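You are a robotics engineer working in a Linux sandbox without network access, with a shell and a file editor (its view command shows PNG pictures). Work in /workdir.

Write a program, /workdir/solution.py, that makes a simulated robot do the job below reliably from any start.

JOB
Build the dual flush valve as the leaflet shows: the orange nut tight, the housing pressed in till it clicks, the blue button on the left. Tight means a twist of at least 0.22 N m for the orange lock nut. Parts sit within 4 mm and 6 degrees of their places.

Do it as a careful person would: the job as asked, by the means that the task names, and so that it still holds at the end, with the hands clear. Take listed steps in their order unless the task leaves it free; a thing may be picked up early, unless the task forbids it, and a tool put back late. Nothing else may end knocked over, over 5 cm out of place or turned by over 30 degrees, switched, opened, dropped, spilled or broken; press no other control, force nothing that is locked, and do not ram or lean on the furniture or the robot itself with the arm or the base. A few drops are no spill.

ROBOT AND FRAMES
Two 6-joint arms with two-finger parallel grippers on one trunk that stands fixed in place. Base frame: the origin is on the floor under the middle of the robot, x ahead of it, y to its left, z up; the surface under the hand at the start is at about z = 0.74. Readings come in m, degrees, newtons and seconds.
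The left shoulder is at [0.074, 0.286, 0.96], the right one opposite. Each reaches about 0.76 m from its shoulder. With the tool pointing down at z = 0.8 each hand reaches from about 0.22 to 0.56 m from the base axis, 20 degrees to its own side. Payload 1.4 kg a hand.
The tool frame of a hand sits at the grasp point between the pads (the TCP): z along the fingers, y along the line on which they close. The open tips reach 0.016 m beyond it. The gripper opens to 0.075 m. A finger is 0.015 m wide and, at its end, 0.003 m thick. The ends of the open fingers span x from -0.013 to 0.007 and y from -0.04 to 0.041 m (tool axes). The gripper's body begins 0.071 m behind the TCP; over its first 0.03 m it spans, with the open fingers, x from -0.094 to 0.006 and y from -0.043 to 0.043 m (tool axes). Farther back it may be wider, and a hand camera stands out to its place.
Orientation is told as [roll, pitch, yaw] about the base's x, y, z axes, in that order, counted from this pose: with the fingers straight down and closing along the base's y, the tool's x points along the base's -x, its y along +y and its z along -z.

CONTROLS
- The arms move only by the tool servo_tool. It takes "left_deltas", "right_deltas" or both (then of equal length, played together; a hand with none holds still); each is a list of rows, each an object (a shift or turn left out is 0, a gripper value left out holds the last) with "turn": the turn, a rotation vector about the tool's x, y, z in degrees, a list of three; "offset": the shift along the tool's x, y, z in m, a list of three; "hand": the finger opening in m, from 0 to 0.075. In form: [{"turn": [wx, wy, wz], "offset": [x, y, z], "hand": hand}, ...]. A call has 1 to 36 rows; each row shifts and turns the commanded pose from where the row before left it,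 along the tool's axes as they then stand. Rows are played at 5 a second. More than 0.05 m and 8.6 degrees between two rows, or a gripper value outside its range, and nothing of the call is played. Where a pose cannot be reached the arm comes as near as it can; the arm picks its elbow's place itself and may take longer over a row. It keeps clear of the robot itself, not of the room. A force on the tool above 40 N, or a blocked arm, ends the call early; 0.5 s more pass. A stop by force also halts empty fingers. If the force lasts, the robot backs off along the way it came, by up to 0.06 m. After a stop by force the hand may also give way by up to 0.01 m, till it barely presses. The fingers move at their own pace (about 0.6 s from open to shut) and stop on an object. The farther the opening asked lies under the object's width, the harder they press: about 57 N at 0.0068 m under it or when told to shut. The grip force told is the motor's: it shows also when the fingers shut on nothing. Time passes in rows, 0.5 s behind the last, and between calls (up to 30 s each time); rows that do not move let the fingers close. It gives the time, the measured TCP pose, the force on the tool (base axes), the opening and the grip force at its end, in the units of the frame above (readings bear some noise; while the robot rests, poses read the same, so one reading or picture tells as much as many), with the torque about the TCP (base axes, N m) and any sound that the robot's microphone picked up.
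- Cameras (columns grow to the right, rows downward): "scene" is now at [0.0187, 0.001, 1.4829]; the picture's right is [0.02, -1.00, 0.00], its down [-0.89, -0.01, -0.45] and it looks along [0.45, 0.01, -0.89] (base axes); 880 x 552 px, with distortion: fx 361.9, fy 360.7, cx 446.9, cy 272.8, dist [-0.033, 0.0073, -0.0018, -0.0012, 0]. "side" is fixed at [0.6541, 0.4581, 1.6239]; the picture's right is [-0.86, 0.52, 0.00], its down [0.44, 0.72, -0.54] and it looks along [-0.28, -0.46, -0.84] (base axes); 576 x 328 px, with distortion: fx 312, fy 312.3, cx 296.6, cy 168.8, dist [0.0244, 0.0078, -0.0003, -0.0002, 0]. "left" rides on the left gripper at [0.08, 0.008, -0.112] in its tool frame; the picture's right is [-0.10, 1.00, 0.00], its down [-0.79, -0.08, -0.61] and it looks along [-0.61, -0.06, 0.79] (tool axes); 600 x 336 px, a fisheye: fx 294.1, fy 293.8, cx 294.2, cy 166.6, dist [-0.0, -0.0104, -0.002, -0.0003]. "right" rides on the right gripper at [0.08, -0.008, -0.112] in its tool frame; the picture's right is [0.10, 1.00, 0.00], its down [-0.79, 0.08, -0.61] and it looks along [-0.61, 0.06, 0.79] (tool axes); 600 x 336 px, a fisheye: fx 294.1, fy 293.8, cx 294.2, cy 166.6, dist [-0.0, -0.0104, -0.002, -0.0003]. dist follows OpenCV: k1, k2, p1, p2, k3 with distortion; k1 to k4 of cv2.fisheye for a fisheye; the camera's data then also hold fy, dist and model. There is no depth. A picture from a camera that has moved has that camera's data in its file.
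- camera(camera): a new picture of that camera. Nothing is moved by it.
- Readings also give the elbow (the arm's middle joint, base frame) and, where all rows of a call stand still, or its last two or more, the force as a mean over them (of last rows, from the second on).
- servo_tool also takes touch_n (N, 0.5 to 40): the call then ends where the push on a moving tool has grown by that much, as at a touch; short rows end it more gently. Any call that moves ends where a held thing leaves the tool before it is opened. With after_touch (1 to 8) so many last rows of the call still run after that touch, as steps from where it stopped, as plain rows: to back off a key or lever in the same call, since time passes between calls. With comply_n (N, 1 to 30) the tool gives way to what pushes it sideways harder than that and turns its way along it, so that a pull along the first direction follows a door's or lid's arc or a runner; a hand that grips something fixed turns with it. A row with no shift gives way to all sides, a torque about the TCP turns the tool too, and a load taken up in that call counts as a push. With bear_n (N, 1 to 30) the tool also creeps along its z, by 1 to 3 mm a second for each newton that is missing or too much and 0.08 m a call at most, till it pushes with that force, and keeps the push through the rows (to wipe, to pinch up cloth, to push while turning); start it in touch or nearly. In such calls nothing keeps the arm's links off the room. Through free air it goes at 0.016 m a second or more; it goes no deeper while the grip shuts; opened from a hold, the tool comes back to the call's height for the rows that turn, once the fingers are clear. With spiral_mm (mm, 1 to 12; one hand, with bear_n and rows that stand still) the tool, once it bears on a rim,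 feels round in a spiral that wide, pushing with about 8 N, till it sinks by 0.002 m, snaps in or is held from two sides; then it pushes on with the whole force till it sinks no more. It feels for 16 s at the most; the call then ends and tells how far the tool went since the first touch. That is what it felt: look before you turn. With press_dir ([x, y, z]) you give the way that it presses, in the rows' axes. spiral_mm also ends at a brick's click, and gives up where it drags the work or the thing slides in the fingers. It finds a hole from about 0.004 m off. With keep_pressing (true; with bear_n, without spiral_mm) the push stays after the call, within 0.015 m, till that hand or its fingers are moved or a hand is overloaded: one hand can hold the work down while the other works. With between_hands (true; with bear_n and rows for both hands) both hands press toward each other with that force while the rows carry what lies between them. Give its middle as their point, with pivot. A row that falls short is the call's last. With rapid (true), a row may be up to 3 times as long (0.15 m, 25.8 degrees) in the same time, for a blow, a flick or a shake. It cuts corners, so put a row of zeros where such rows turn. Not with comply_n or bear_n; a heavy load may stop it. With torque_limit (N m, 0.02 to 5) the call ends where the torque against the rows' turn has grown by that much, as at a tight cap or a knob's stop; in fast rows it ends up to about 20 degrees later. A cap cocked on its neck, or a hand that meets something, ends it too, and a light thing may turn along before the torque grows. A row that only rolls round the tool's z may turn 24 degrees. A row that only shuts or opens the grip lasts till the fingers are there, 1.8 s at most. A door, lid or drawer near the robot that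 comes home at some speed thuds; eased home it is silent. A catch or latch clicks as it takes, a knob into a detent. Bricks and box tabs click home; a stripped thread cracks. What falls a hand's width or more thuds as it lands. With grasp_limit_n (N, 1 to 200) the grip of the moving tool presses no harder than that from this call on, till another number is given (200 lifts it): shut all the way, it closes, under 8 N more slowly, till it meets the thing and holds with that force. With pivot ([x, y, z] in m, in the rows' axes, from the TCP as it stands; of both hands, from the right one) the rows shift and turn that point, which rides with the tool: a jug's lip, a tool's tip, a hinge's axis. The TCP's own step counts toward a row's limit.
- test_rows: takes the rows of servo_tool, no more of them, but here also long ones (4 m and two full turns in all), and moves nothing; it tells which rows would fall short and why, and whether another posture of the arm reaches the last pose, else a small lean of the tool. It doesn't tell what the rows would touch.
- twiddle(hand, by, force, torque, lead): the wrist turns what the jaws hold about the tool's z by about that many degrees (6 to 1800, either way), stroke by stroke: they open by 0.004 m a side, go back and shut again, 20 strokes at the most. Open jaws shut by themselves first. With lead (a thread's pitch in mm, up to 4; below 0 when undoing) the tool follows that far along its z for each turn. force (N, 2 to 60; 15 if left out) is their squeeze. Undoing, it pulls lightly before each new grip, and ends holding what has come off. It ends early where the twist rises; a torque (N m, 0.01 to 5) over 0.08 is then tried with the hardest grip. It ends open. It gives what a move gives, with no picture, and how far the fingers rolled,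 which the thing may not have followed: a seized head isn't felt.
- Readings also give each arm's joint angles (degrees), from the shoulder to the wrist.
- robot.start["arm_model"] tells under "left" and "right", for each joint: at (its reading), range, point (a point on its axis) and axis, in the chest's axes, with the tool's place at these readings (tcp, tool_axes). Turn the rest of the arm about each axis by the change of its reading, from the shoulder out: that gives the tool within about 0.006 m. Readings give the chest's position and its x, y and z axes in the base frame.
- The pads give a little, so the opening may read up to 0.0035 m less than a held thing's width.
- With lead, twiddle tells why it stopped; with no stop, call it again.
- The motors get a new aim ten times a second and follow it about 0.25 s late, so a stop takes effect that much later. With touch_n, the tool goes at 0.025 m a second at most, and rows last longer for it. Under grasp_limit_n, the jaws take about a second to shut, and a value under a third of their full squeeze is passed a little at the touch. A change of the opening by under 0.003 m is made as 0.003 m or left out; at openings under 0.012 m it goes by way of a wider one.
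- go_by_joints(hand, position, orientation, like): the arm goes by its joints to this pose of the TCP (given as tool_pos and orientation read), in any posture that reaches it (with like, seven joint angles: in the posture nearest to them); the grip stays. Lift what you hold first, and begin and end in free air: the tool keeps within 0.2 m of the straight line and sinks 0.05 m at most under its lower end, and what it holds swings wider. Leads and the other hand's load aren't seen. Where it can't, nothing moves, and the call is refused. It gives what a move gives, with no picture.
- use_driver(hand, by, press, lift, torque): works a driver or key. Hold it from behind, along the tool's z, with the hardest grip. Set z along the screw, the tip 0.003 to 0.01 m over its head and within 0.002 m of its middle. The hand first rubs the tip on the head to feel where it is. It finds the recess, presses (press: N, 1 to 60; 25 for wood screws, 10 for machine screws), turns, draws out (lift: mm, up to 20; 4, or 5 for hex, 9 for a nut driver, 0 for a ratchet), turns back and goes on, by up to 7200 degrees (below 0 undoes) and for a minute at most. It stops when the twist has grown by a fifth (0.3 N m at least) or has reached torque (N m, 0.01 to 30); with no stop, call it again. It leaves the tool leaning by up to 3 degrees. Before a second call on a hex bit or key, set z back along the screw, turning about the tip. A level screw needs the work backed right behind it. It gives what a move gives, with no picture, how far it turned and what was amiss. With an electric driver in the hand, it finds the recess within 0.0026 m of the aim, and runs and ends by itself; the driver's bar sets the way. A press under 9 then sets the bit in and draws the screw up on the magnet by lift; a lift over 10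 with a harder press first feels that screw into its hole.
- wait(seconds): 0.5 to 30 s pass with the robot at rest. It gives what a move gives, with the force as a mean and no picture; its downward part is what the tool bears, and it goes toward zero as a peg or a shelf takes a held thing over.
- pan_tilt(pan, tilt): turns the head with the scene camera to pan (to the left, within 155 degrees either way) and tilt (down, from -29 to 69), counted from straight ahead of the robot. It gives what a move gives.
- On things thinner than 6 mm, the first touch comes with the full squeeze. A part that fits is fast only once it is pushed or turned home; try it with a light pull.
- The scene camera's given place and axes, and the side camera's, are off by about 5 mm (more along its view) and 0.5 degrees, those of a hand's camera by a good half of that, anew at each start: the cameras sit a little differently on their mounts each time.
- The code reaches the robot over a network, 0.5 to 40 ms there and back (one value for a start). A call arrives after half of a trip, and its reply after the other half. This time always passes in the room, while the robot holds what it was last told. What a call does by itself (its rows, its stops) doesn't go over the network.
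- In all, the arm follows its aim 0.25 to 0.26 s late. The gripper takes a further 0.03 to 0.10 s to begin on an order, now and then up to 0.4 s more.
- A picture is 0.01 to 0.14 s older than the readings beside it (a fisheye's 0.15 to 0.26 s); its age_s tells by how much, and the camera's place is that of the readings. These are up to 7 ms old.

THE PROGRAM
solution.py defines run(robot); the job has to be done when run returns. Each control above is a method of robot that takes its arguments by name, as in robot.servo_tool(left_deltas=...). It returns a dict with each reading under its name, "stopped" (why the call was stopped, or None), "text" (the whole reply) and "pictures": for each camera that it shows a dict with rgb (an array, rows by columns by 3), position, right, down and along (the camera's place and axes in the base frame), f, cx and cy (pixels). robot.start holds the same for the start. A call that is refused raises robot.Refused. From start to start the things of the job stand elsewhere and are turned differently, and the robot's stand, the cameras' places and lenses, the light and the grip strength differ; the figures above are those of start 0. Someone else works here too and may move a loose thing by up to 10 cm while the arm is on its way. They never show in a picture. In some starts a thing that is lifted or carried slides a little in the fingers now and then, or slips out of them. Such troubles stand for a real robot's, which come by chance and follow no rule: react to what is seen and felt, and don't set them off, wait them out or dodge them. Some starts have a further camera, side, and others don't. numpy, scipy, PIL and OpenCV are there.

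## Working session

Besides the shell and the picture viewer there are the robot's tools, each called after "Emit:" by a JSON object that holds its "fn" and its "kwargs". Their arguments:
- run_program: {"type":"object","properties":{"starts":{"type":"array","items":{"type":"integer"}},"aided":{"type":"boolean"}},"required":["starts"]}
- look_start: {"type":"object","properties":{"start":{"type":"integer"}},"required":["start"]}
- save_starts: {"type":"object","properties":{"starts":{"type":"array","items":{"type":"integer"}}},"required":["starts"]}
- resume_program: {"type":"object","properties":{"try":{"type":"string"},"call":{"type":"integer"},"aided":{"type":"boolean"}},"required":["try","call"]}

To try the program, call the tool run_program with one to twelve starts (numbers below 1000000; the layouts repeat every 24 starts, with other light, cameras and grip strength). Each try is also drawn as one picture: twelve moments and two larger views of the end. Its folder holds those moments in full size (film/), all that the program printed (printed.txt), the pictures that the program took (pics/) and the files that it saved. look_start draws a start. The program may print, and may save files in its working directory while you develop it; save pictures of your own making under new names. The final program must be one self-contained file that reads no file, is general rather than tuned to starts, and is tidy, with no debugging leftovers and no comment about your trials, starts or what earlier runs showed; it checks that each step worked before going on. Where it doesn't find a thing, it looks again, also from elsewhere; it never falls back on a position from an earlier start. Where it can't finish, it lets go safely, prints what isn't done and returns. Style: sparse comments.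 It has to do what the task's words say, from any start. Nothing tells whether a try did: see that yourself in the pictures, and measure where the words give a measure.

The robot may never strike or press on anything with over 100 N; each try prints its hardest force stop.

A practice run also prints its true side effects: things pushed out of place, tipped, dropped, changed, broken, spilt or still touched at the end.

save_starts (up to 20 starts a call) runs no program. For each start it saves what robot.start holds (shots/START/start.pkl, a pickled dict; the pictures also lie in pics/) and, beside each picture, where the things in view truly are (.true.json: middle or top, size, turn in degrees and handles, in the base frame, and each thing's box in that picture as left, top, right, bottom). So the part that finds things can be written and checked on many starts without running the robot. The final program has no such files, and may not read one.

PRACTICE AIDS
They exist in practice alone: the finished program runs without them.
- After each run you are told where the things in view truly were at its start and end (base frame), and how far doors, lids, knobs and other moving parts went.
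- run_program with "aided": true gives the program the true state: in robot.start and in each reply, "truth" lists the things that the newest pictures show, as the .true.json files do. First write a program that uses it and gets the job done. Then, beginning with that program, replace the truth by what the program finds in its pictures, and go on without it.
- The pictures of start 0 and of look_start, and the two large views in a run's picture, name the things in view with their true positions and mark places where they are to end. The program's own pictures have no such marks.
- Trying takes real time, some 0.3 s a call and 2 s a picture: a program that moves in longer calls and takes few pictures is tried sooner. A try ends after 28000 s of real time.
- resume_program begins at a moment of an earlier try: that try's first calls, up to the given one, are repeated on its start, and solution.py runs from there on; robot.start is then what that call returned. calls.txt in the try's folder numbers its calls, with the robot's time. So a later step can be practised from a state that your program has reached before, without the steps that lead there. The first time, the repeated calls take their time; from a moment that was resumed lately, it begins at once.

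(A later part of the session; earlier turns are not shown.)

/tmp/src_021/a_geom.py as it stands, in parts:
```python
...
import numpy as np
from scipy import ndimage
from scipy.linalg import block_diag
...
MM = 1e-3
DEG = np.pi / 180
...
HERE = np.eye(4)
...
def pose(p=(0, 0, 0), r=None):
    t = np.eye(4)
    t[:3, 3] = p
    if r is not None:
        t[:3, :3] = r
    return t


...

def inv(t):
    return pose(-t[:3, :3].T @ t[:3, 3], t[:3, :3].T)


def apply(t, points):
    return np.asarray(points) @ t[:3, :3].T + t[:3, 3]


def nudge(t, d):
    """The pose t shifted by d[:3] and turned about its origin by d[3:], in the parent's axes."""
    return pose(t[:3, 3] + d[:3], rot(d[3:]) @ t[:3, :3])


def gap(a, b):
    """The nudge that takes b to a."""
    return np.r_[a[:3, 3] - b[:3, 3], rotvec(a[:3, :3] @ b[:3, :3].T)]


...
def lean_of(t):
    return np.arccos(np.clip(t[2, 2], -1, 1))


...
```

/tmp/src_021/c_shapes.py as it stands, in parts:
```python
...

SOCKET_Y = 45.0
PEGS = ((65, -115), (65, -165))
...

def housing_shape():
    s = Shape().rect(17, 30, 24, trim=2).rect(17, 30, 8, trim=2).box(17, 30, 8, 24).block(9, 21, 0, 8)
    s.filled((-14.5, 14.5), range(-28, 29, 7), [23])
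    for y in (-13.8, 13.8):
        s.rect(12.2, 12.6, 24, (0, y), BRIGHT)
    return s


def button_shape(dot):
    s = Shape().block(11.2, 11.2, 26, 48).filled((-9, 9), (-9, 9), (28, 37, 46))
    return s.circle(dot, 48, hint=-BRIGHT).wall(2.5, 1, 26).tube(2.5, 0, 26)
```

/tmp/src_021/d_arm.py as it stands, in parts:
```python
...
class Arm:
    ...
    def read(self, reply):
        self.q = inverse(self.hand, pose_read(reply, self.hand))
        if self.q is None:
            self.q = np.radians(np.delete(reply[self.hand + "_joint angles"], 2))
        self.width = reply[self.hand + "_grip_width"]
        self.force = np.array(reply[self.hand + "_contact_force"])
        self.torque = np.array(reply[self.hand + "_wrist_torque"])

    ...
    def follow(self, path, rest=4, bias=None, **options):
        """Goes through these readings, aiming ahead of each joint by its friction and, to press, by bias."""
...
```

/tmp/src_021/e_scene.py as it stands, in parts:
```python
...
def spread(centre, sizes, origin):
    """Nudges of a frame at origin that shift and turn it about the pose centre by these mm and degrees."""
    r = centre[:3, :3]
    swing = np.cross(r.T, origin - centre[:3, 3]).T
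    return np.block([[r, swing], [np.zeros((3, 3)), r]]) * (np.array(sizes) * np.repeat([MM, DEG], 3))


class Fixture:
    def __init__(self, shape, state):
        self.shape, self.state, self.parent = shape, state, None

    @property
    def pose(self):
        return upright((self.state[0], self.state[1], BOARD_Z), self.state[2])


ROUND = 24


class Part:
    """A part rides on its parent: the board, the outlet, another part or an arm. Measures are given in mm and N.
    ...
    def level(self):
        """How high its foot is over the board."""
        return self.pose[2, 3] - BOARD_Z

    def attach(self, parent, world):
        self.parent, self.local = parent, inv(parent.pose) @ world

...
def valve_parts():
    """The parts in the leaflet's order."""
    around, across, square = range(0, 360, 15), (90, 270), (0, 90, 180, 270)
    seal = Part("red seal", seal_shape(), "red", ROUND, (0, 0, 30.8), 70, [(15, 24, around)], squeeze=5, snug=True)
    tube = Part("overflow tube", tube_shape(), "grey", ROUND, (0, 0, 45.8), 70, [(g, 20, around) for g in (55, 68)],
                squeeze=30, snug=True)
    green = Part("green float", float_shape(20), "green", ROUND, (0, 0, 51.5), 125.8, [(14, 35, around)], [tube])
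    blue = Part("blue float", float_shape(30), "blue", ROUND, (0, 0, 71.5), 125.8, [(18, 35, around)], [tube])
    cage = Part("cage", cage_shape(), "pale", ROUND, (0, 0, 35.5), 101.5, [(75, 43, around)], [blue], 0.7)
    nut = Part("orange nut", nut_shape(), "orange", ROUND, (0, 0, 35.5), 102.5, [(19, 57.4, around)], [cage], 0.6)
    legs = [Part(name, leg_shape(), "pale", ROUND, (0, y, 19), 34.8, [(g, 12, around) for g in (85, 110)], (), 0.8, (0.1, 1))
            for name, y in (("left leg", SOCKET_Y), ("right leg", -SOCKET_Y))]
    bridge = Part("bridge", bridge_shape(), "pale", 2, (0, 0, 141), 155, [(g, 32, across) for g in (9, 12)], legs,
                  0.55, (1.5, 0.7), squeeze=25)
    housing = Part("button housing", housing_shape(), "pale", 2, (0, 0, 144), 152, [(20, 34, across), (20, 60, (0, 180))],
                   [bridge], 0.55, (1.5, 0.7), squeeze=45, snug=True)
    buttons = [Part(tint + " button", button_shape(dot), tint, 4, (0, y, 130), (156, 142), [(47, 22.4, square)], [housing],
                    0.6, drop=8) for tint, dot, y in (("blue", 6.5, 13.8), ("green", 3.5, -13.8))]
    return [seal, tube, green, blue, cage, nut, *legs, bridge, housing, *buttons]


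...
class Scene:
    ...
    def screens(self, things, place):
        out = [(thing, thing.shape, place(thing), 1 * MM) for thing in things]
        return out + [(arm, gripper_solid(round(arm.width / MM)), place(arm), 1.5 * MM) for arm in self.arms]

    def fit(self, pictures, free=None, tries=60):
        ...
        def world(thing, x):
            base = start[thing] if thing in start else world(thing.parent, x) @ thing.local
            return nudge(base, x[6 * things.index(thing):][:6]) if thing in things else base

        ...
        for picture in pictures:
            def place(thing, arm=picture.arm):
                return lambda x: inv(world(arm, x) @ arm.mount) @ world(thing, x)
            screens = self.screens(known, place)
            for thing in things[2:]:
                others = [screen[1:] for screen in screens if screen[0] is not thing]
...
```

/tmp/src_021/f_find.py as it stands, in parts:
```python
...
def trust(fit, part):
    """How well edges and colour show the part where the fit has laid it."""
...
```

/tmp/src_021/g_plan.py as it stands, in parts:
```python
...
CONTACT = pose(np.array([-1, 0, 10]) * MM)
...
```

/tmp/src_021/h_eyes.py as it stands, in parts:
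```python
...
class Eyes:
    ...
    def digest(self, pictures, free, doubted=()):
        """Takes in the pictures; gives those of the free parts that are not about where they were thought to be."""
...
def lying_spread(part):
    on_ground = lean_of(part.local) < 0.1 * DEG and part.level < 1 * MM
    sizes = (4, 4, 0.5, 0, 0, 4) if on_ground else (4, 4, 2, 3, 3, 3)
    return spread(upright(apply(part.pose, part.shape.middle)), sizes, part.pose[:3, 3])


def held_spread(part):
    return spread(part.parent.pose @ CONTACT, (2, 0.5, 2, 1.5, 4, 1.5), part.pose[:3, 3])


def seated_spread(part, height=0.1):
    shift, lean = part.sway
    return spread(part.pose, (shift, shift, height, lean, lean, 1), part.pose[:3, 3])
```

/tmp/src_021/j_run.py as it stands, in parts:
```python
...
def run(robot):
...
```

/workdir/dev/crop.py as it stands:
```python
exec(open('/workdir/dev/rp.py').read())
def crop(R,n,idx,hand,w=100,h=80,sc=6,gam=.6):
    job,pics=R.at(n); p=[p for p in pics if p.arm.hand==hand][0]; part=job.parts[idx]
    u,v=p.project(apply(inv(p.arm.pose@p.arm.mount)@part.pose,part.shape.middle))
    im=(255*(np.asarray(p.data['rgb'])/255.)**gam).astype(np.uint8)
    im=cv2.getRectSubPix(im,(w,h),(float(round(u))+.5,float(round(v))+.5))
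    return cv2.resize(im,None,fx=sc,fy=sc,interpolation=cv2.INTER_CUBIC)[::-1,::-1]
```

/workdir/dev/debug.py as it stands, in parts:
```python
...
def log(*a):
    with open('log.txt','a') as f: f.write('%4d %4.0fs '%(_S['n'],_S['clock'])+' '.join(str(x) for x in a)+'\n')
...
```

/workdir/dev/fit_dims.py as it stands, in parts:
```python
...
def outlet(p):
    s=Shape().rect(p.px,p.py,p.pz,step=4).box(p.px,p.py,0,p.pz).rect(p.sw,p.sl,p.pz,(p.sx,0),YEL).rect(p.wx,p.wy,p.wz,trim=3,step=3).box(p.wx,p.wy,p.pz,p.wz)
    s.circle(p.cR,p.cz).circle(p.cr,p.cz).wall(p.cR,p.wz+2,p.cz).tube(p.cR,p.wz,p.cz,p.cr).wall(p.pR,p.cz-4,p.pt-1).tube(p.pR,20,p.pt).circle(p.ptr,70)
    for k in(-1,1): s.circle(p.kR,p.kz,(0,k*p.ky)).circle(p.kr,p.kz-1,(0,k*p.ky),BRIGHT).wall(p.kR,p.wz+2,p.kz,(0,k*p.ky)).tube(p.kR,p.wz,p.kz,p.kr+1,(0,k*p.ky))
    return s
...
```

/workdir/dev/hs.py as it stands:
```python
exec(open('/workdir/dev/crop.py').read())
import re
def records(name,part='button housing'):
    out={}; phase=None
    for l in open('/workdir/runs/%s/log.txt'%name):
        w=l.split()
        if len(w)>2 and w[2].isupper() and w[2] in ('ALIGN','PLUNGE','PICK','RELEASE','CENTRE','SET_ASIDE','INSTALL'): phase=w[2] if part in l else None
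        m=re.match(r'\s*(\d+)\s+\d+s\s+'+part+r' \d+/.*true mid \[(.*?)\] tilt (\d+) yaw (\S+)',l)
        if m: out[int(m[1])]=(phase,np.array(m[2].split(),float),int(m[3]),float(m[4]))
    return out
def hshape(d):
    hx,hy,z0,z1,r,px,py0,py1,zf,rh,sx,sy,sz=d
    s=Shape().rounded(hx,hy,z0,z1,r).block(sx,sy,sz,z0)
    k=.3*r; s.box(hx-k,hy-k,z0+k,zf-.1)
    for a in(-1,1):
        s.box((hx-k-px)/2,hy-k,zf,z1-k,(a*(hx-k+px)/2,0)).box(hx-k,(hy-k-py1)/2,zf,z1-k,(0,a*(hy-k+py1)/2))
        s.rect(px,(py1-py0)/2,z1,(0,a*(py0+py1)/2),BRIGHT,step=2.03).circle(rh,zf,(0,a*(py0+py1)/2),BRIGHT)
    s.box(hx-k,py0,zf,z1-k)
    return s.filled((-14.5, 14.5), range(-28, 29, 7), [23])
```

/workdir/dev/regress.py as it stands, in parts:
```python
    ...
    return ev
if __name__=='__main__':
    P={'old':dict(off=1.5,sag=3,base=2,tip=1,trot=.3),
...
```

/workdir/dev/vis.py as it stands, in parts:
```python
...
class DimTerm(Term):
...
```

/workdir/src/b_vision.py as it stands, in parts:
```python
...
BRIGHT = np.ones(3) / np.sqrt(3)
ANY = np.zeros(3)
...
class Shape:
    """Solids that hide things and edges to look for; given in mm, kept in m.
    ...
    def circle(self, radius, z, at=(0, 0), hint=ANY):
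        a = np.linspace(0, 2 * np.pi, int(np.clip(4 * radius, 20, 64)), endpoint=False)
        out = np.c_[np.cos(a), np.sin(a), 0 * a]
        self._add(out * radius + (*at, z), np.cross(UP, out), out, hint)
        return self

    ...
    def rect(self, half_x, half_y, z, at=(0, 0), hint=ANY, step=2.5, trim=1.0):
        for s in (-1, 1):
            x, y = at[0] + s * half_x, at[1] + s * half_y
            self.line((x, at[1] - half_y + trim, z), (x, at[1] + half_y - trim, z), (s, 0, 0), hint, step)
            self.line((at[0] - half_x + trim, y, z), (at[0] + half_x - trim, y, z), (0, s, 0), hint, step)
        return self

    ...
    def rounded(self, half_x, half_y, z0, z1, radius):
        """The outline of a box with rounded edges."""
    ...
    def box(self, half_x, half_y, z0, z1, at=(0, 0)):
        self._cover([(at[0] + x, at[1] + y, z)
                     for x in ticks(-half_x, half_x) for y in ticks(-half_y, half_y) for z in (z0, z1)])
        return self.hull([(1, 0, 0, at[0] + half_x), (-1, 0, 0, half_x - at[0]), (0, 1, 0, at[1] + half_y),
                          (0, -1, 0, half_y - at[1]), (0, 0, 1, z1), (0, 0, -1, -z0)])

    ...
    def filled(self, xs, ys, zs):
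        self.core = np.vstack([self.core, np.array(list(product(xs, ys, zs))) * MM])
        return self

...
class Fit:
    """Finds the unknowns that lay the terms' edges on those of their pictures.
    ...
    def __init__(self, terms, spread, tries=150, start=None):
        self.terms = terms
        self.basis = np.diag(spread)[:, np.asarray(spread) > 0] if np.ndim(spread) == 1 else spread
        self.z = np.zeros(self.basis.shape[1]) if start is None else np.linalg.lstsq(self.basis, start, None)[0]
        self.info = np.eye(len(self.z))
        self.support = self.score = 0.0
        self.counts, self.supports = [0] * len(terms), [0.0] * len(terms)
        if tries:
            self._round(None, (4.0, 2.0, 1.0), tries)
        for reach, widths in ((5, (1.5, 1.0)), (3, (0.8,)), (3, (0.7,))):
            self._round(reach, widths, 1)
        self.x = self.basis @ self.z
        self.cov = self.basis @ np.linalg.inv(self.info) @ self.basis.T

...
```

```bash
cd /workdir; cat > dev/fit_housing.py <<'E'
exec(open('/workdir/dev/hs.py').read())
sel={0:(929,933,938,941,953,1009,1031),5:(731,743,762,835,949,985,1152,1175,1358,1513,1616),11:(854,864,867,902),18:(848,858,868,923)}
data=[]
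for r,ns in sel.items():
    R=Run('021_start%d'%r); rec=records('021_start%d'%r)
    for n in ns: data.append((r,n,*R.at(n),rec[n]))
d=np.array([30,17,8,24,2,12.2,1.6,26.2,12,3,9,21,0.]); names='hx hy'
d[:2]=17,30
sd=np.array([.3,.3,1,.05,1,.5,.5,.5,2,.5,1,1,.3])
def report(r,n,job,T,fit=None):
    p=job.parts[9]; e=apply(inv(job.scene.outlet.pose)@p.pose,(0,0,12*MM))/MM-T[1]
    return '%d/%d e%s t%.1f/%d'%(r,n,e.round(1),lean_of(p.pose)/DEG,T[2])
for it in range(4):
    sh=hshape(d); terms=[]; N=len(d)+6*len(data); E=[]
    for i,(r,n,job,pics,T) in enumerate(data):
        sc=job.scene; p=job.parts[9]; p.shape=sh
        fit=sc.fit(pics,{p:spread(p.pose@pose((0,0,.02)),(1.2,1.2,1.2,2,2,1),p.pose[:3,3])},60 if it<2 else 0); p.follow(fit)
        E.append(apply(inv(job.scene.outlet.pose)@p.pose,(0,0,12*MM))/MM-T[1])
        if it==3: print(report(r,n,job,T),'%.2f'%trust(fit,p))
        known=[sc.board,sc.outlet]+[q for q in sc.parts if q.parent and q is not p]
        for pic in pics:
            cam=inv(pic.arm.pose@pic.arm.mount); c=range(len(d)+6*i,len(d)+6*i+6)
            scr=[(s,(lambda x,t=cam@th.pose:t),g) for th,s,_,g in sc.screens(known,lambda t:None)]
            terms.append(DimTerm(pic,lambda x:cached(tuple(d+x[:len(d)])),lambda x,cam=cam,P=p.pose,c=c:cam@nudge(P,x[c]),set(c),set(range(len(d))),screens=scr))
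    cached=lru_cache(None)(hshape)
    fit=Fit(terms,np.r_[sd,np.tile(np.repeat([1.5*MM,2*DEG],3),len(data))],0)
    d=d+fit.x[:len(d)]; print(d,'sup %.3f'%fit.support,'err',np.mean(E,0),np.std(E,0),flush=True)
E
time python dev/fit_housing.py
```

```text
[17.03 30.05  8.   23.99  2.2  12.08  2.09 26.16 11.99  3.13  8.26 20.38  0.61] sup 0.425 err [ 0.44  0.55 -0.43] [1.62 0.48 1.23]
[17.02 30.09  8.08 23.98  2.23 12.06  2.1  26.17 11.97  3.13  8.37 20.4   0.81] sup 0.429 err [ 0.36  0.44 -0.33] [1.55 0.49 1.15]
[17.   30.09  8.13 23.98  2.21 12.06  2.1  26.18 11.98  3.13  8.43 20.37  0.89] sup 0.430 err [ 0.37  0.4  -0.35] [1.51 0.52 1.08]
0/929 e[ 1.4  0.6 -1.7] t0.9/0 0.42
0/933 e[ 0.1  0.5 -0.2] t0.8/0 0.35
0/938 e[ 1.2  1.2 -1.3] t0.6/1 0.32
0/941 e[ 0.2  0.3 -0. ] t2.4/2 0.38
0/953 e[ 0.5  0.7 -0.2] t0.5/2 0.39
0/1009 e[0.3 0.1 0.3] t6.8/7 0.59
0/1031 e[0.8 0.4 0.3] t1.4/0 0.46
5/731 e[-4.4  0.5 -0.6] t2.0/3 0.45
5/743 e[0.9 1.6 0.1] t2.7/2 0.43
5/762 e[ 0.2  1.  -0.3] t1.6/1 0.34
5/835 e[0.3 0.6 0.3] t1.3/1 0.37
5/949 e[0.6 0.6 0.1] t5.3/4 0.42
5/985 e[-0.9 -0.3  0.9] t1.9/6 0.30
5/1152 e[0.  0.7 0.4] t4.8/3 0.37
5/1175 e[-0.4 -0.   0.3] t4.3/1 0.29
5/1358 e[ 4.9  0.6 -4.5] t3.6/3 0.26
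5/1513 e[0.6 0.4 0.1] t4.2/5 0.47
5/1616 e[0.1 0.4 0.2] t0.6/0 0.46
11/854 e[ 0.3 -1.1 -0.4] t0.5/0 0.45
11/864 e[1.5 0.2 0.3] t1.1/1 0.50
11/867 e[ 0.8  0.4 -0.5] t4.2/4 0.44
11/902 e[ 0.5  0.2 -0.2] t0.8/0 0.47
18/848 e[-2.  -0.7 -1.5] t0.5/0 0.39
18/858 e[ 1.2  0.8 -0.3] t0.4/2 0.40
18/868 e[-0.  -0.1 -0.6] t7.3/6 0.36
18/923 e[ 0.4  0.5 -0.4] t0.3/0 0.41
[16.99 30.1   8.15 23.98  2.2  12.05  2.1  26.19 11.97  3.13  8.43 20.36  0.91] sup 0.430 err [ 0.35  0.38 -0.36] [1.48 0.54 1.02]
real	0m25.771s
user	0m32.651s
sys	0m0.500s
```

```bash
cd /workdir; cat > dev/errs.py <<'E'
import re,sys,glob,numpy as np,collections
np.set_printoptions(precision=1,suppress=True)
D=collections.defaultdict(list)
for f in sorted(glob.glob('/workdir/runs/%s_start*/log.txt'%sys.argv[1])):
    ph=None
    for l in open(f):
        w=l.split()
        if len(w)>3 and w[2] in('ALIGN','PLUNGE','PICK','RELEASE','CENTRE','SET_ASIDE','SWING','PRESS'): ph=w[2]; who=l
        if 'fingers' in l and ph=='PICK': ph='LIFT'
        m=re.match(r'\s*(\d+)\s+\d+s\s+([a-z ]+?) (\d+)/(\S+)/(\S+) \[(.*?)\] true mid \[(.*?)\] tilt (\d+) yaw (\S+) err \[(.*?)\]',l)
        if m and ph:
            e=np.array(m[10].split(),float); p=np.array(m[6].split(),float); name=m[2].replace('left ','').replace('right ','').replace('green ','').replace('blue ','')
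            D[name,ph if m[2] in who else 'guide'].append((*e,np.hypot(*p[3:5])-int(m[8]),float(m[5]),f.split('start')[1].split('/')[0]+'/'+m[1]))
for k in sorted(D):
    if k[1] in sys.argv[2:] or k[0] in sys.argv[2:] or len(sys.argv)<3:
        a=np.array([v[:5] for v in D[k]]); bad=[v[5] for v in D[k] if np.linalg.norm(v[:3])>2.5]
        print('%-14s %-8s n%3d'%(*k,len(a)),'med',np.median(a[:,:4],0),'mad',1.48*np.median(abs(a[:,:4]-np.median(a[:,:4],0)),0),'tr %.2f'%np.median(a[:,4]),'bad',len(bad),' '.join(bad[:4]))
E
python dev/errs.py 021 PICK LIFT ALIGN guide RELEASE
```

```text
bridge         ALIGN    n 24 med [0.7 0.6 0.4 0.4] mad [0.6 0.7 0.3 0.8] tr 0.41 bad 1 5/692
bridge         LIFT     n  5 med [-0.7 -0.6  1.4  0.4] mad [0.9 2.7 0.3 0.4] tr 0.49 bad 2 18/764 5/687
bridge         PICK     n 15 med [-0.6 -0.8  0.7  0. ] mad [1.3 1.5 0.6 0. ] tr 0.58 bad 6 18/755 18/757 18/759 5/677
bridge         RELEASE  n  5 med [0.5 0.9 0.4 0.3] mad [0.3 0.1 0.  0.2] tr 0.44 bad 0 
bridge         guide    n107 med [0.6 0.1 0.5 1.1] mad [0.4 0.6 0.4 0.8] tr 0.39 bad 3 0/979 0/997 11/889
button         ALIGN    n 60 med [ 0.5  0.2  0.7 -0.5] mad [0.6 0.9 0.6 0.9] tr 0.41 bad 0 
button         LIFT     n 10 med [ 0.6 -0.2 -0.2  1.2] mad [1.  0.4 1.3 1.4] tr 0.40 bad 2 5/1685 5/1949
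button         PICK     n 40 med [0.2 0.2 0.1 0. ] mad [1.1 1.2 0.3 0.7] tr 0.48 bad 10 5/1695 5/1697 5/1867 5/1870
button         RELEASE  n  7 med [-0.2  0.5 -0.5  1.3] mad [1.  0.7 0.4 1.4] tr 0.48 bad 0 
button housing ALIGN    n 78 med [ 0.8  0.5 -0.1 -0.2] mad [1.  0.8 1.3 1.9] tr 0.29 bad 27 18/858 5/958 5/1047 5/1055
button housing LIFT     n 14 med [ 2.6  1.4 -2.9  1.8] mad [6.1 1.6 3.8 2.2] tr 0.39 bad 12 0/933 11/860 18/854 5/739
button housing PICK     n 48 med [-0.4  1.1 -0.5  0. ] mad [1.6 1.3 0.7 0.1] tr 0.40 bad 28 0/927 0/929 0/1005 18/848
button housing RELEASE  n  6 med [ 0.2  0.4 -0.3  0.3] mad [0.6 0.  0.4 0.4] tr 0.37 bad 1 5/877
button housing guide    n 83 med [ 0.2  0.3 -0.1  0.9] mad [0.4 0.7 0.1 1. ] tr 0.43 bad 1 5/1949
cage           ALIGN    n 24 med [-0.1  0.5  0.1  0. ] mad [0.7 0.4 0.4 0.7] tr 0.37 bad 1 0/455
cage           LIFT     n  6 med [-0.6  1.1  0.4  0.2] mad [2.4 1.  1.7 0.9] tr 0.38 bad 3 13/261 18/342 7/268
cage           PICK     n 18 med [-1.1  0.8  0.2  0. ] mad [0.5 0.5 0.3 0. ] tr 0.50 bad 1 18/337
cage           RELEASE  n  6 med [ 0.1  0.  -0.6  0.4] mad [0.1 0.3 0.  0.1] tr 0.50 bad 0 
cage           guide    n 35 med [ 0.   0.2 -0.5  0.6] mad [0.3 0.6 0.  0.3] tr 0.44 bad 1 11/452
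float          ALIGN    n 42 med [ 0.3  0.3  0.1 -0.3] mad [0.4 0.4 0.4 0.8] tr 0.46 bad 0 
float          LIFT     n 12 med [ 0.2  0.7 -0.2  1.2] mad [0.6 0.7 0.3 0.6] tr 0.38 bad 1 0/351
float          PICK     n 36 med [-0.6  0.6  0.2  0. ] mad [0.4 0.4 0.1 0. ] tr 0.41 bad 2 0/340 0/342
float          RELEASE  n 12 med [ 0.2 -0.1 -0.7  0.2] mad [0.3 0.3 0.1 0.2] tr 0.55 bad 0 
float          guide    n 24 med [ 0.   0.1 -0.5  0.3] mad [0.4 0.1 0.  0.3] tr 0.51 bad 0 
leg            ALIGN    n 45 med [ 0.1 -0.4  0.9 -0.2] mad [0.7 0.7 0.4 0.7] tr 0.51 bad 2 11/735 11/740
leg            LIFT     n 12 med [-0.2 -0.4  0.6  0.3] mad [1.5 1.2 0.4 0.7] tr 0.52 bad 4 11/724 18/662 5/598 5/645
leg            PICK     n 36 med [-1.6 -0.5  0.   0. ] mad [1.9 0.6 0.  0. ] tr 0.48 bad 14 13/583 18/654 18/656 18/658
leg            RELEASE  n 12 med [ 0.1 -0.2  0.1  0.3] mad [0.8 0.4 0.1 0.2] tr 0.42 bad 0 
leg            guide    n 76 med [0.2 0.1 0.  0.4] mad [0.4 0.4 0.  0.3] tr 0.42 bad 1 11/833
orange nut     ALIGN    n 27 med [0.3 0.4 0.  0.2] mad [0.3 0.4 0.3 0.4] tr 0.52 bad 0 
orange nut     LIFT     n  6 med [-0.4  0.1  0.4  0.2] mad [0.4 0.7 0.7 0.3] tr 0.46 bad 0 
orange nut     PICK     n 18 med [-0.1  0.6  0.6  0. ] mad [0.4 0.4 0.1 0. ] tr 0.57 bad 0 
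orange nut     RELEASE  n  6 med [ 0.4 -0.2 -0.1  0.2] mad [0.1 0.3 0.1 0.2] tr 0.52 bad 0 
overflow tube  ALIGN    n 25 med [ 0.1  0.3 -0.1  0.1] mad [0.4 0.4 0.4 0.8] tr 0.45 bad 0 
overflow tube  LIFT     n  7 med [-0.4  0.7  0.4  0. ] mad [0.7 0.7 0.4 0.6] tr 0.36 bad 1 11/215
overflow tube  PICK     n 21 med [-0.6  0.5  0.   0. ] mad [0.6 0.3 0.1 0. ] tr 0.42 bad 1 11/202
overflow tube  RELEASE  n  7 med [ 0.   0.1 -0.4  0.1] mad [0.1 0.3 0.1 0. ] tr 0.50 bad 0 
overflow tube  guide    n 65 med [ 0.   0.2 -0.3  0.2] mad [0.3 0.4 0.  0.3] tr 0.49 bad 0 
red seal       ALIGN    n 62 med [-0.6  0.8  0.4 -3.7] mad [1.4 1.  0.6 5.3] tr 0.33 bad 27 0/52 0/80 0/157 0/160
red seal       LIFT     n 13 med [ 1.   0.7 -3.2  6.1] mad [2.5 0.9 4.9 5.5] tr 0.24 bad 7 0/48 0/76 0/152 11/160
red seal       PICK     n 60 med [-0.4  0.3  0.5  0. ] mad [0.4 0.6 0.1 0. ] tr 0.52 bad 0 
red seal       RELEASE  n  8 med [-0.2  0.2 -0.5 -0.4] mad [0.2 0.4 0.4 1.1] tr 0.39 bad 0 
```

```bash
cd /workdir; python - <<'E'
p='src/c_shapes.py'; s=open(p).read()
a=s.index('def housing_shape'); b=s.index('def button_shape')
s=s[:a]+'''def housing_shape():
    s = Shape().rounded(17, 30, 8, 24, 2.2).rounded(9, 21, 0.3, 12, 1.8).box(8.4, 20.4, 0.9, 8.7)
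    s.box(16.3, 29.3, 8.7, 11.9).box(16.3, 2.1, 12, 23.3).filled((-14, 14), range(-28, 29, 7), [23.5])
    for k in (-1, 1):
        s.box(2.1, 29.3, 12, 23.3, (14.2 * k, 0)).box(16.3, 1.55, 12, 23.3, (0, 27.75 * k))
        s.rect(12.05, 12.05, 24, (0, POCKET_Y * k), BRIGHT, 2).circle(3.1, 12, (0, POCKET_Y * k), BRIGHT)
    return s


'''+s[b:]
s=s.replace("SOCKET_Y = 45.0","SOCKET_Y, POCKET_Y = 45.0, 14.1")
open(p,'w').write(s)
p='src/a_geom.py'; s=open(p).read()
s=s.replace('''def inv(t):
    return pose(-t[:3, :3].T @ t[:3, 3], t[:3, :3].T)


''','').replace("from scipy import ndimage","from numpy.linalg import inv\nfrom scipy import ndimage")
open(p,'w').write(s)
for p in ('src/b_vision.py','src/e_scene.py'):
    s=open(p).read(); s=s.replace("np.linalg.inv(","inv("); open(p,'w').write(s)
p='src/e_scene.py'; s=open(p).read()
s=s.replace('''(("blue", 6.5, 13.8), ("green", 3.5, -13.8))''','''(("blue", 6.5, POCKET_Y), ("green", 3.5, -POCKET_Y))''')
s=s.replace('''    def attach(self, parent, world):''','''    @property
    def strain(self):
        """How the fingers squash it, if it is soft."""
        if not (self.squeeze < 8 and isinstance(self.parent, Arm)):
            return HERE
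        across = self.local[1, :3]
        return pose(r=np.eye(3) + np.outer(across, across) * min(self.parent.width / MM / self.grips[0][1] - 1, 0))

    def attach(self, parent, world):''')
s=s.replace('''class Fixture:
''','''class Fixture:
    strain = HERE

''')
s=s.replace('''            def place(thing, arm=picture.arm):
                return lambda x: inv(world(arm, x) @ arm.mount) @ world(thing, x)
''','''            def place(thing, arm=picture.arm):
                strain = getattr(thing, "strain", HERE)
                return lambda x: inv(world(arm, x) @ arm.mount) @ world(thing, x) @ strain
''').replace('''class Fixture:
    strain = HERE

''','''class Fixture:
''')
open(p,'w').write(s)
E
cat > dev/seq.py <<'E'
"""Replays the tracking of one part: seq.py INDEX run..."""
exec(open('/workdir/dev/hs.py').read())
def seq(name,idx,verbose=True,stop=('PLUNGE','SET_ASIDE','RELEASE','CENTRE'),most=9):
    R=Run(name); pn=valve_parts()[idx].name; rec=records(name,pn); local=None; held=False; out=[]; k=0; last=None
    for n,(ph,T,tilt,yaw) in rec.items():
        if ph not in('PICK','ALIGN') or n not in R.fits: local=None; held=False; continue
        job,pics=R.at(n); p=job.parts[idx]; isheld=p.parent in job.arms
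        if local is None:
            if isheld or p.parent is not job.scene.board: continue
            local=p.local; k=0
        if isheld and not held:
            pj,pp=last; arm=pj.arms[job.arms.index(p.parent)]
            c=[r for r in R.rec if r[0]=='cmd' and r[2]==arm.hand and lastn<r[1]<n and abs(r[7]-p.parent.width)<3*MM][0]
            arm.q=c[4]; local=inv(arm.pose)@pp.pose; local[1,3]-=(local@pose((0,0,p.grips[0][0]*MM)))[1,3]
        if held and not isheld: local=p.local; k=0
        held=isheld; p.local=local; k+=1
        if k>most: continue
        free={p:held_spread(p) if held else lying_spread(p)}
        if len(pics)>1: free.update({g:seated_spread(g) for g in p.guides})
        before=p.pose; miss=job.digest(pics,free,[p]); local=p.local; last=job,p; lastn=n
        fit=job.scene.fit(pics,{p:free[p]*.01},0)
        e=apply(inv(job.scene.outlet.pose)@p.pose,p.shape.middle)/MM-T
        out.append('%s%d %s t%.0f/%d %.2f%s'%(ph[0] if not held or ph!='PICK' else 'L',n,str(e.round(1)).replace('  ',' '),lean_of(p.pose)/DEG,tilt,trust(fit,p),' MISS' if miss else ''))
        if held: ALL.append((*e,lean_of(p.pose)/DEG-tilt,trust(fit,p)))
    if verbose: print(name,' | '.join(o for o in out if o[0]!='P' or 'MISS' in o),flush=True)
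ALL=[]
if __name__=='__main__':
    for r in sys.argv[2:]: seq('021_start'+r,int(sys.argv[1]),most=7)
    a=np.array(ALL); print('med',np.median(a,0),'rms',np.sqrt((a**2).mean(0)))
E
time python dev/seq.py 9 0 11 18 5; time python dev/seq.py 0 0 11 18 17 3
```

```text
021_start0 L933 [-0.  0.3 0.1] t0/0 0.35 | A938 [ 1.3 0.8 -0.9] t1/1 0.32 | A941 [0.3 0.2 0.2] t2/2 0.40 | A945 [ 0.8 0.9 -0.3] t0/1 0.38
021_start11 L860 [ 0.3 -0.5 0.1] t2/2 0.40 | A864 [1.3 0.1 0.6] t1/1 0.49 | A867 [ 0.6 0.5 -0.4] t6/4 0.42 | A870 [0.5 0.1 0. ] t9/4 0.40
021_start18 L854 [-1.4 0.5 0.4] t1/1 0.27 | A858 [0.7 0.9 0.3] t1/2 0.40 | A861 [0.6 0.5 0.2] t2/3 0.38 | A868 [-0.2 -0. -0.4] t8/6 0.36
021_start5 L739 [-4.  2.4 -0.1] t1/2 0.40 | A743 [0.8 1.3 0.4] t2/2 0.44 | A746 [ 1.  1.2 -0.3] t0/1 0.43 | A754 [ 0.8 1. -0. ] t2/1 0.41 | L919 [ 0.6 1.5 -1.5] t4/0 0.35 | L945 [-0.9 2.6 0.4] t0/0 0.41 | A949 [0.4 0.4 0.6] t5/4 0.41 | A952 [0.1 0.2 0.4] t4/3 0.34 | A958 [1.3 0.2 0.2] t4/7 0.31 | L1128 [-0.3 3. -0.5] t2/1 0.40 | L1148 [ 0.8 3.5 -1. ] t3/1 0.39 | A1152 [-0.  0.6 0.7] t5/3 0.38 | A1155 [ 0.3 -0.7 -0.1] t5/3 0.34 | A1159 [ 0.4 -0.4 -0.1] t4/1 0.31 | L1354 [-0.7 2.  1.1] t0/0 0.38 | A1358 [ 0.8 0.4 -0. ] t4/3 0.39 | A1361 [0.5 0.3 0.1] t1/4 0.33 | A1369 [ 0.4 -0.6 -0.2] t2/3 0.27
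med [0.46 0.47 0.04 0.32 0.38] rms [1.03 1.28 0.52 1.72 0.38]
021_start0 L48 [ 0.5 1. -0.7] t5/1 0.40 | A52 [-0. -0.5 0.6] t17/18 0.30 | L76 [-0.8 1.5 1.1] t2/0 0.28 | A80 [ 0.8 -1. -0.9] t25/19 0.27 | L152 [0.8 0.1 0.2] t1/0 0.36 | A157 [-0.1 -0.4 1.1] t31/28 0.40 | A160 [0.7 0.2 0.3] t31/28 0.44 | A169 [-0.1 -0.4 0.6] t31/27 0.42 | L245 [-0.3 1.9 0.6] t5/1 0.27 | A249 [0.7 0.2 0.1] t2/4 0.40 | A252 [-0.3 0.1 0.1] t1/1 0.40 | A255 [-0.2 0.4 0.5] t0/2 0.36
021_start11 P61 [ 3.3 34.3 0.6] t0/0 0.02 MISS | P63 [ 3.3 34.3 0.6] t0/0 0.02 MISS | P65 [ 3.3 34.3 0.6] t0/0 0.02 MISS | P86 [ 7.3 29.2 0.6] t0/0 0.03 MISS
021_start18 P63 [143.5 405.2  0.8] t0/0 0.00 MISS | P65 [143.7 405.3  0.8] t0/0 0.00 MISS | P67 [143.6 405.3  0.8] t0/0 0.00 MISS | P82 [145.6 403.2  0.8] t0/0 0.00 MISS
021_start17 L47 [-0.1 0.5 -0.4] t0/1 0.39 | A51 [-0.3 0.2 0.2] t5/3 0.43 | A54 [-0.4 0.3 0.2] t5/6 0.48 | A63 [ 0.3 0.3 -0.1] t6/6 0.50 | L224 [-1.7 -0.6 2.1] t4/0 0.33 | A228 [ 0. -0.2 -0. ] t6/6 0.44 | L250 [-0.8 -0.3 0.3] t1/0 0.37 | A254 [-0.2 -0.4 0. ] t1/2 0.43 | A257 [ 0.2 -0.4 -0.1] t1/1 0.44 | A261 [-0.4 0.3 -0.1] t1/2 0.40
021_start3 L47 [-0.4 -0.4 0.5] t1/1 0.44 | A51 [-0.3 -0.2 0.2] t11/12 0.51 | A54 [-0.4 0.7 -0.5] t6/7 0.50 | A62 [ 0.5 -0.1 -0.1] t5/7 0.46
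med [-0.15  0.09  0.16 -0.1   0.4 ] rms [0.56 0.63 0.63 2.29 0.41]
real	0m44.716s
user	1m3.916s
sys	0m0.647s

real	0m45.525s
user	1m7.515s
sys	0m1.017s
```

```bash
cd /workdir; grep "red seal\|TROUBLE" runs/021_start11/log.txt | head -24 | sed 's/  */ /g' | cut -c1-150;  grep "red seal\|TROUBLE" runs/021_start18/log.txt | head -14 | sed 's/  */ /g' | cut -c1-150
```

```text
 36 88s search red seal 1 0.62 [-122. -92. -0.] 2s
 36 88s red seal [-122.1 -91.9 0. 0. 0. 0. ] true mid [-122. -92. 7.] tilt 0 yaw 167.0 err [-0.1 0.1 0.4]
 36 88s INSTALL red seal 
 36 88s FETCH red seal
 36 88s PICK red seal left [[ 0.29 -0.01 0.77] az -60 t 10] 0.0240
 38 122s wide red seal 0.53
 38 122s red seal 156/0.53/0.53 [-122.4 -92.1 0.1 0. 0. 0. ] true mid [-122. -92. 7.] tilt 0 yaw 167.0 err [-0.4 -0.1 0.5]
 40 126s wide red seal 0.38
 40 126s red seal 142/0.39/0.38 [-122.4 -91.7 0.2 0. 0. 0. ] true mid [-122. -92. 7.] tilt 0 yaw 167.0 err [-0.4 0.3 0.6]
 42 129s wide red seal 0.33
 42 129s red seal 138/0.34/0.33 [-122.7 -91.6 0.2 0. 0. 0. ] true mid [-122. -92. 7.] tilt 0 yaw 167.0 err [-0.7 0.4 0.6]
 51 144s wide red seal 0.13
 51 144s MISSING red seal
 51 144s TROUBLE it cannot be made out in the fingers
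 51 144s RECOVER red seal 
 51 144s SET_ASIDE red seal
 54 150s wide red seal 0.16
 54 150s MISSING red seal
 55 153s DRIVE red seal -0.0020 
 57 156s LET_GO red seal 0.0800
 59 161s INSTALL red seal 
 59 161s FETCH red seal
 59 161s PICK red seal left [[ 0.28 -0.04 0.77] az -60 t 10] 0.0240
 61 163s wide red seal 0.55
 36 88s search red seal 1 0.50 [ 17. 323. 0.] 2s
 36 88s red seal [ 16.6 322.9 0. 0. 0. 0. ] true mid [ 16. 322. 7.] tilt 0 yaw -112.0 err [0.6 0.9 0.4]
 36 88s INSTALL red seal 
 36 88s FETCH red seal
 36 88s PICK red seal left [[0.48 0.45 0.77] az 15 t 10] 0.0240
 38 126s red seal 156/0.59/0.59 [ 15.4 322.9 0.1 -0. 0. 0. ] true mid [ 16. 322. 7.] tilt 0 yaw -112.0 err [-0.6 0.9 0.5]
 40 130s wide red seal 0.43
 40 130s red seal 141/0.50/0.49 [ 14.7 323.3 0.2 0. 0. 0. ] true mid [ 16. 322. 7.] tilt 0 yaw -112.0 err [-1.3 1.3 0.6]
 42 132s wide red seal 0.35
 42 132s red seal 133/0.37/0.35 [ 14.5 323.3 0.3 0. 0. -0. ] true mid [ 16. 322. 7.] tilt 0 yaw -112.0 err [-1.5 1.3 0.7]
 51 147s wide red seal 0.15
 51 147s MISSING red seal
 51 147s TROUBLE it cannot be made out in the fingers
 51 147s RECOVER red seal 
```

```bash
cd /workdir; python - <<'E'
s=open('dev/seq.py').read()
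s=s.replace("local[1,3]-=(local@pose((0,0,p.grips[0][0]*MM)))[1,3]","local[1,3]-=(local@pose((0,0,p.grips[0][0]*MM)))[1,3]; mech=local.copy()")
s=s.replace("miss=job.digest(pics,free,[p])","miss=job.digest(pics,free,[p] if DOUBT else [])")
s=s.replace("' MISS' if miss else ''))","' MISS' if miss else '')+(' m%.0f d%s'%(lean_of(p.parent.pose@mech)/DEG,str((gap(p.local@pose((0,0,.02)),mech@pose((0,0,.02)))/np.repeat([MM,DEG],3)).round(0).astype(int)).replace('  ',' ')) if held else ''))")
s=s.replace("ALL=[]","ALL=[]; DOUBT=1").replace("' | '.join","'\\n   '.join")
open('dev/seq.py','w').write(s)
E
python dev/seq.py 9 0 11 18 5 | cut -c1-100
```

```text
021_start0 L933 [-0.  0.3 0.1] t0/0 0.35 m0 d[0 0 0 0 0 0]
   A938 [ 1.3 0.8 -0.9] t1/1 0.32 m1 d[-1 0 1 0 -2 0]
   A941 [0.3 0.2 0.2] t2/2 0.40 m2 d[ 0 0 0 -1 0 0]
   A945 [ 0.8 0.9 -0.3] t0/1 0.38 m1 d[ 0 0 0 -1 -1 0]
021_start11 L860 [ 0.3 -0.5 0.1] t2/2 0.40 m1 d[-2 0 0 1 0 0]
   A864 [1.3 0.1 0.6] t1/1 0.49 m2 d[-2 0 0 1 0 -1]
   A867 [ 0.6 0.5 -0.4] t6/4 0.42 m4 d[-1 0 0 1 -2 -1]
   A870 [0.5 0.1 0. ] t9/4 0.40 m5 d[-1 0 0 1 -5 -1]
021_start18 L854 [-1.4 0.5 0.4] t1/1 0.27 m1 d[ 0 0 -1 0 1 0]
   A858 [0.7 0.9 0.3] t1/2 0.40 m1 d[0 0 0 0 0 0]
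   A861 [0.6 0.5 0.2] t2/3 0.38 m3 d[ 0 0 0 0 1 -1]
   A868 [-0.2 -0. -0.4] t8/6 0.36 m5 d[ 1 0 0 0 -3 0]
021_start5 L739 [-4.  2.4 -0.1] t1/2 0.40 m2 d[ 0 0 0 -1 0 0]
   A743 [0.8 1.3 0.4] t2/2 0.44 m0 d[ 1 0 -1 -2 0 1]
   A746 [ 1.  1.2 -0.3] t0/1 0.43 m2 d[ 1 0 -1 -2 0 0]
   A754 [ 0.8 1. -0. ] t2/1 0.41 m2 d[ 1 0 -1 -2 0 0]
   L919 [ 0.6 1.5 -1.5] t4/0 0.35 m0 d[-1 0 -1 0 -4 0]
   L945 [-0.9 2.6 0.4] t0/0 0.41 m0 d[ 0 0 -1 0 0 0]
   A949 [0.4 0.4 0.6] t5/4 0.41 m4 d[ 0 0 -1 0 1 0]
   A952 [0.1 0.2 0.4] t4/3 0.34 m3 d[ 0 0 -1 0 1 0]
   A958 [1.3 0.2 0.2] t4/7 0.31 m7 d[ 0 0 -1 1 -3 0]
   L1128 [-0.3 3. -0.5] t2/1 0.40 m1 d[-1 0 -1 1 -3 0]
   L1148 [ 0.8 3.5 -1. ] t3/1 0.39 m0 d[ 1 0 0 0 -3 0]
   A1152 [-0.  0.6 0.7] t5/3 0.38 m3 d[ 2 0 -2 0 1 0]
   A1155 [ 0.3 -0.7 -0.1] t5/3 0.34 m3 d[ 2 0 -2 1 -2 0]
   A1159 [ 0.4 -0.4 -0.1] t4/1 0.31 m0 d[ 2 0 -2 1 -4 0]
   L1354 [-0.7 2.  1.1] t0/0 0.38 m0 d[0 0 0 0 0 0]
   A1358 [ 0.8 0.4 -0. ] t4/3 0.39 m3 d[0 0 0 0 1 0]
   A1361 [0.5 0.3 0.1] t1/4 0.33 m4 d[ 1 0 -1 1 -4 0]
   A1369 [ 0.4 -0.6 -0.2] t2/3 0.27 m3 d[ 1 0 -1 1 -4 0]
med [0.46 0.47 0.04 0.32 0.38] rms [1.03 1.28 0.52 1.72 0.38]
```

```bash
cd /workdir; cat > dev/hs2.py <<'E'
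exec(open('/workdir/dev/hs.py').read())
import os
def collect(name,idx=9):
    R=Run(name); rec=records(name); mech=None; out=[]; last=None; k=0
    for n,(ph,T,tilt,yaw) in rec.items():
        if ph not in('PICK','ALIGN') or n not in R.fits: mech=None; last=None; continue
        job,pics=R.at(n); p=job.parts[idx]
        if p.parent is job.scene.board:
            p.local=level(p.shape,p.local) if last is None else last[1].local; job.digest(pics,{p:lying_spread(p)},[p]); last=job,p,n; mech=None; k=0
        elif p.parent in job.arms and last:
            if mech is None:
                pj,pp,ln=last; arm=pj.arms[job.arms.index(p.parent)]
                c=[r for r in R.rec if r[0]=='cmd' and r[2]==arm.hand and ln<r[1]<n and abs(r[7]-p.parent.width)<3*MM][0]
                arm.q=c[4]; mech=inv(arm.pose)@pp.pose; mech[1,3]-=(mech@pose((0,0,.02)))[1,3]
            k+=1
            if k<7: out.append((name[9:]+'/%d'%n,job,pics,mech,T,tilt))
    return out
data=sum((collect('021_start%d'%r) for r in(0,11,18,5)),[])
def variant(rim=BRIGHT,hole=True,near=True,spig=True,body=True,step=2):
    s = Shape()
    if body: s.rounded(17, 30, 8, 24, 2.2)
    if spig: s.rounded(9, 21, 0.3, 12, 1.8)
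    s.box(8.4, 20.4, 0.9, 8.7)
    s.box(16.3, 29.3, 8.7, 11.9).box(16.3, 2.1, 12, 23.3).filled((-14, 14), range(-28, 29, 7), [23.5])
    for k in (-1, 1):
        s.box(2.1, 29.3, 12, 23.3, (14.2 * k, 0)).box(16.3, 1.55, 12, 23.3, (0, 27.75 * k))
        s.rect(12.05, 12.05, 24 if near else 23, (0, POCKET_Y * k), rim, step)
        if hole: s.circle(3.1, 12, (0, POCKET_Y * k), BRIGHT)
    return s
def test(label,sh,sizes=(2,.5,2,1.5,4,1.5),reps=2,show=False):
    A=[]
    for nm,job,pics,mech,T,tilt in data:
        if len(pics)<2: continue
        p=job.parts[9]; p.shape=sh; p.local=mech
        for i in range(reps):
            fit=job.scene.fit(pics,{p:spread(p.parent.pose@CONTACT,sizes,p.pose[:3,3]),job.parts[8]:seated_spread(job.parts[8])},30 if i==0 else 0); p.follow(fit)
        d=gap(p.local,mech)[3:]/DEG; P=inv(fit.poses[job.scene.outlet])@fit.poses[p]
        A.append((*d,*(apply(P,(0,0,.012))/MM-T),trust(fit,p)))
        if show: print(nm,np.round(A[-1],1))
    A=np.array(A); print('%-14s'%label,'mean',A.mean(0),'sd',A.std(0),flush=True)
E
cat > /tmp/a.py <<'E'
exec(open('/workdir/dev/hs2.py').read())
test('bright',variant()); test('any',variant(ANY)); test('any nohole',variant(ANY,False)); test('any nospig',variant(ANY,spig=False)); test('bright nobody',variant(body=False));test('any nobody',variant(ANY,body=False))
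E
time python /tmp/a.py
```

```text
bright         mean [-0.08 -1.69  0.    0.51  0.32 -0.08  0.36] sd [0.91 1.95 0.4  0.51 0.5  0.42 0.06]
any            mean [-0.25 -1.3  -0.08  0.46  0.31 -0.05  0.39] sd [0.8  1.27 0.46 0.56 0.51 0.49 0.05]
any nohole     mean [-0.15 -1.29 -0.04  0.46  0.29 -0.05  0.39] sd [0.85 1.25 0.51 0.58 0.53 0.48 0.06]
any nospig     mean [-0.2  -1.19 -0.07  0.51  0.31 -0.19  0.39] sd [0.78 1.37 0.44 0.59 0.52 0.53 0.05]
bright nobody  mean [-0.36 -3.03 -0.26  0.19  0.32  0.25  0.4 ] sd [0.84 2.18 0.52 0.57 0.53 0.53 0.06]
any nobody     mean [-0.38 -2.42  0.    0.22  0.29  0.23  0.44] sd [0.82 1.81 0.58 0.66 0.52 0.53 0.05]
real	1m51.618s
user	3m2.381s
sys	0m0.574s
```

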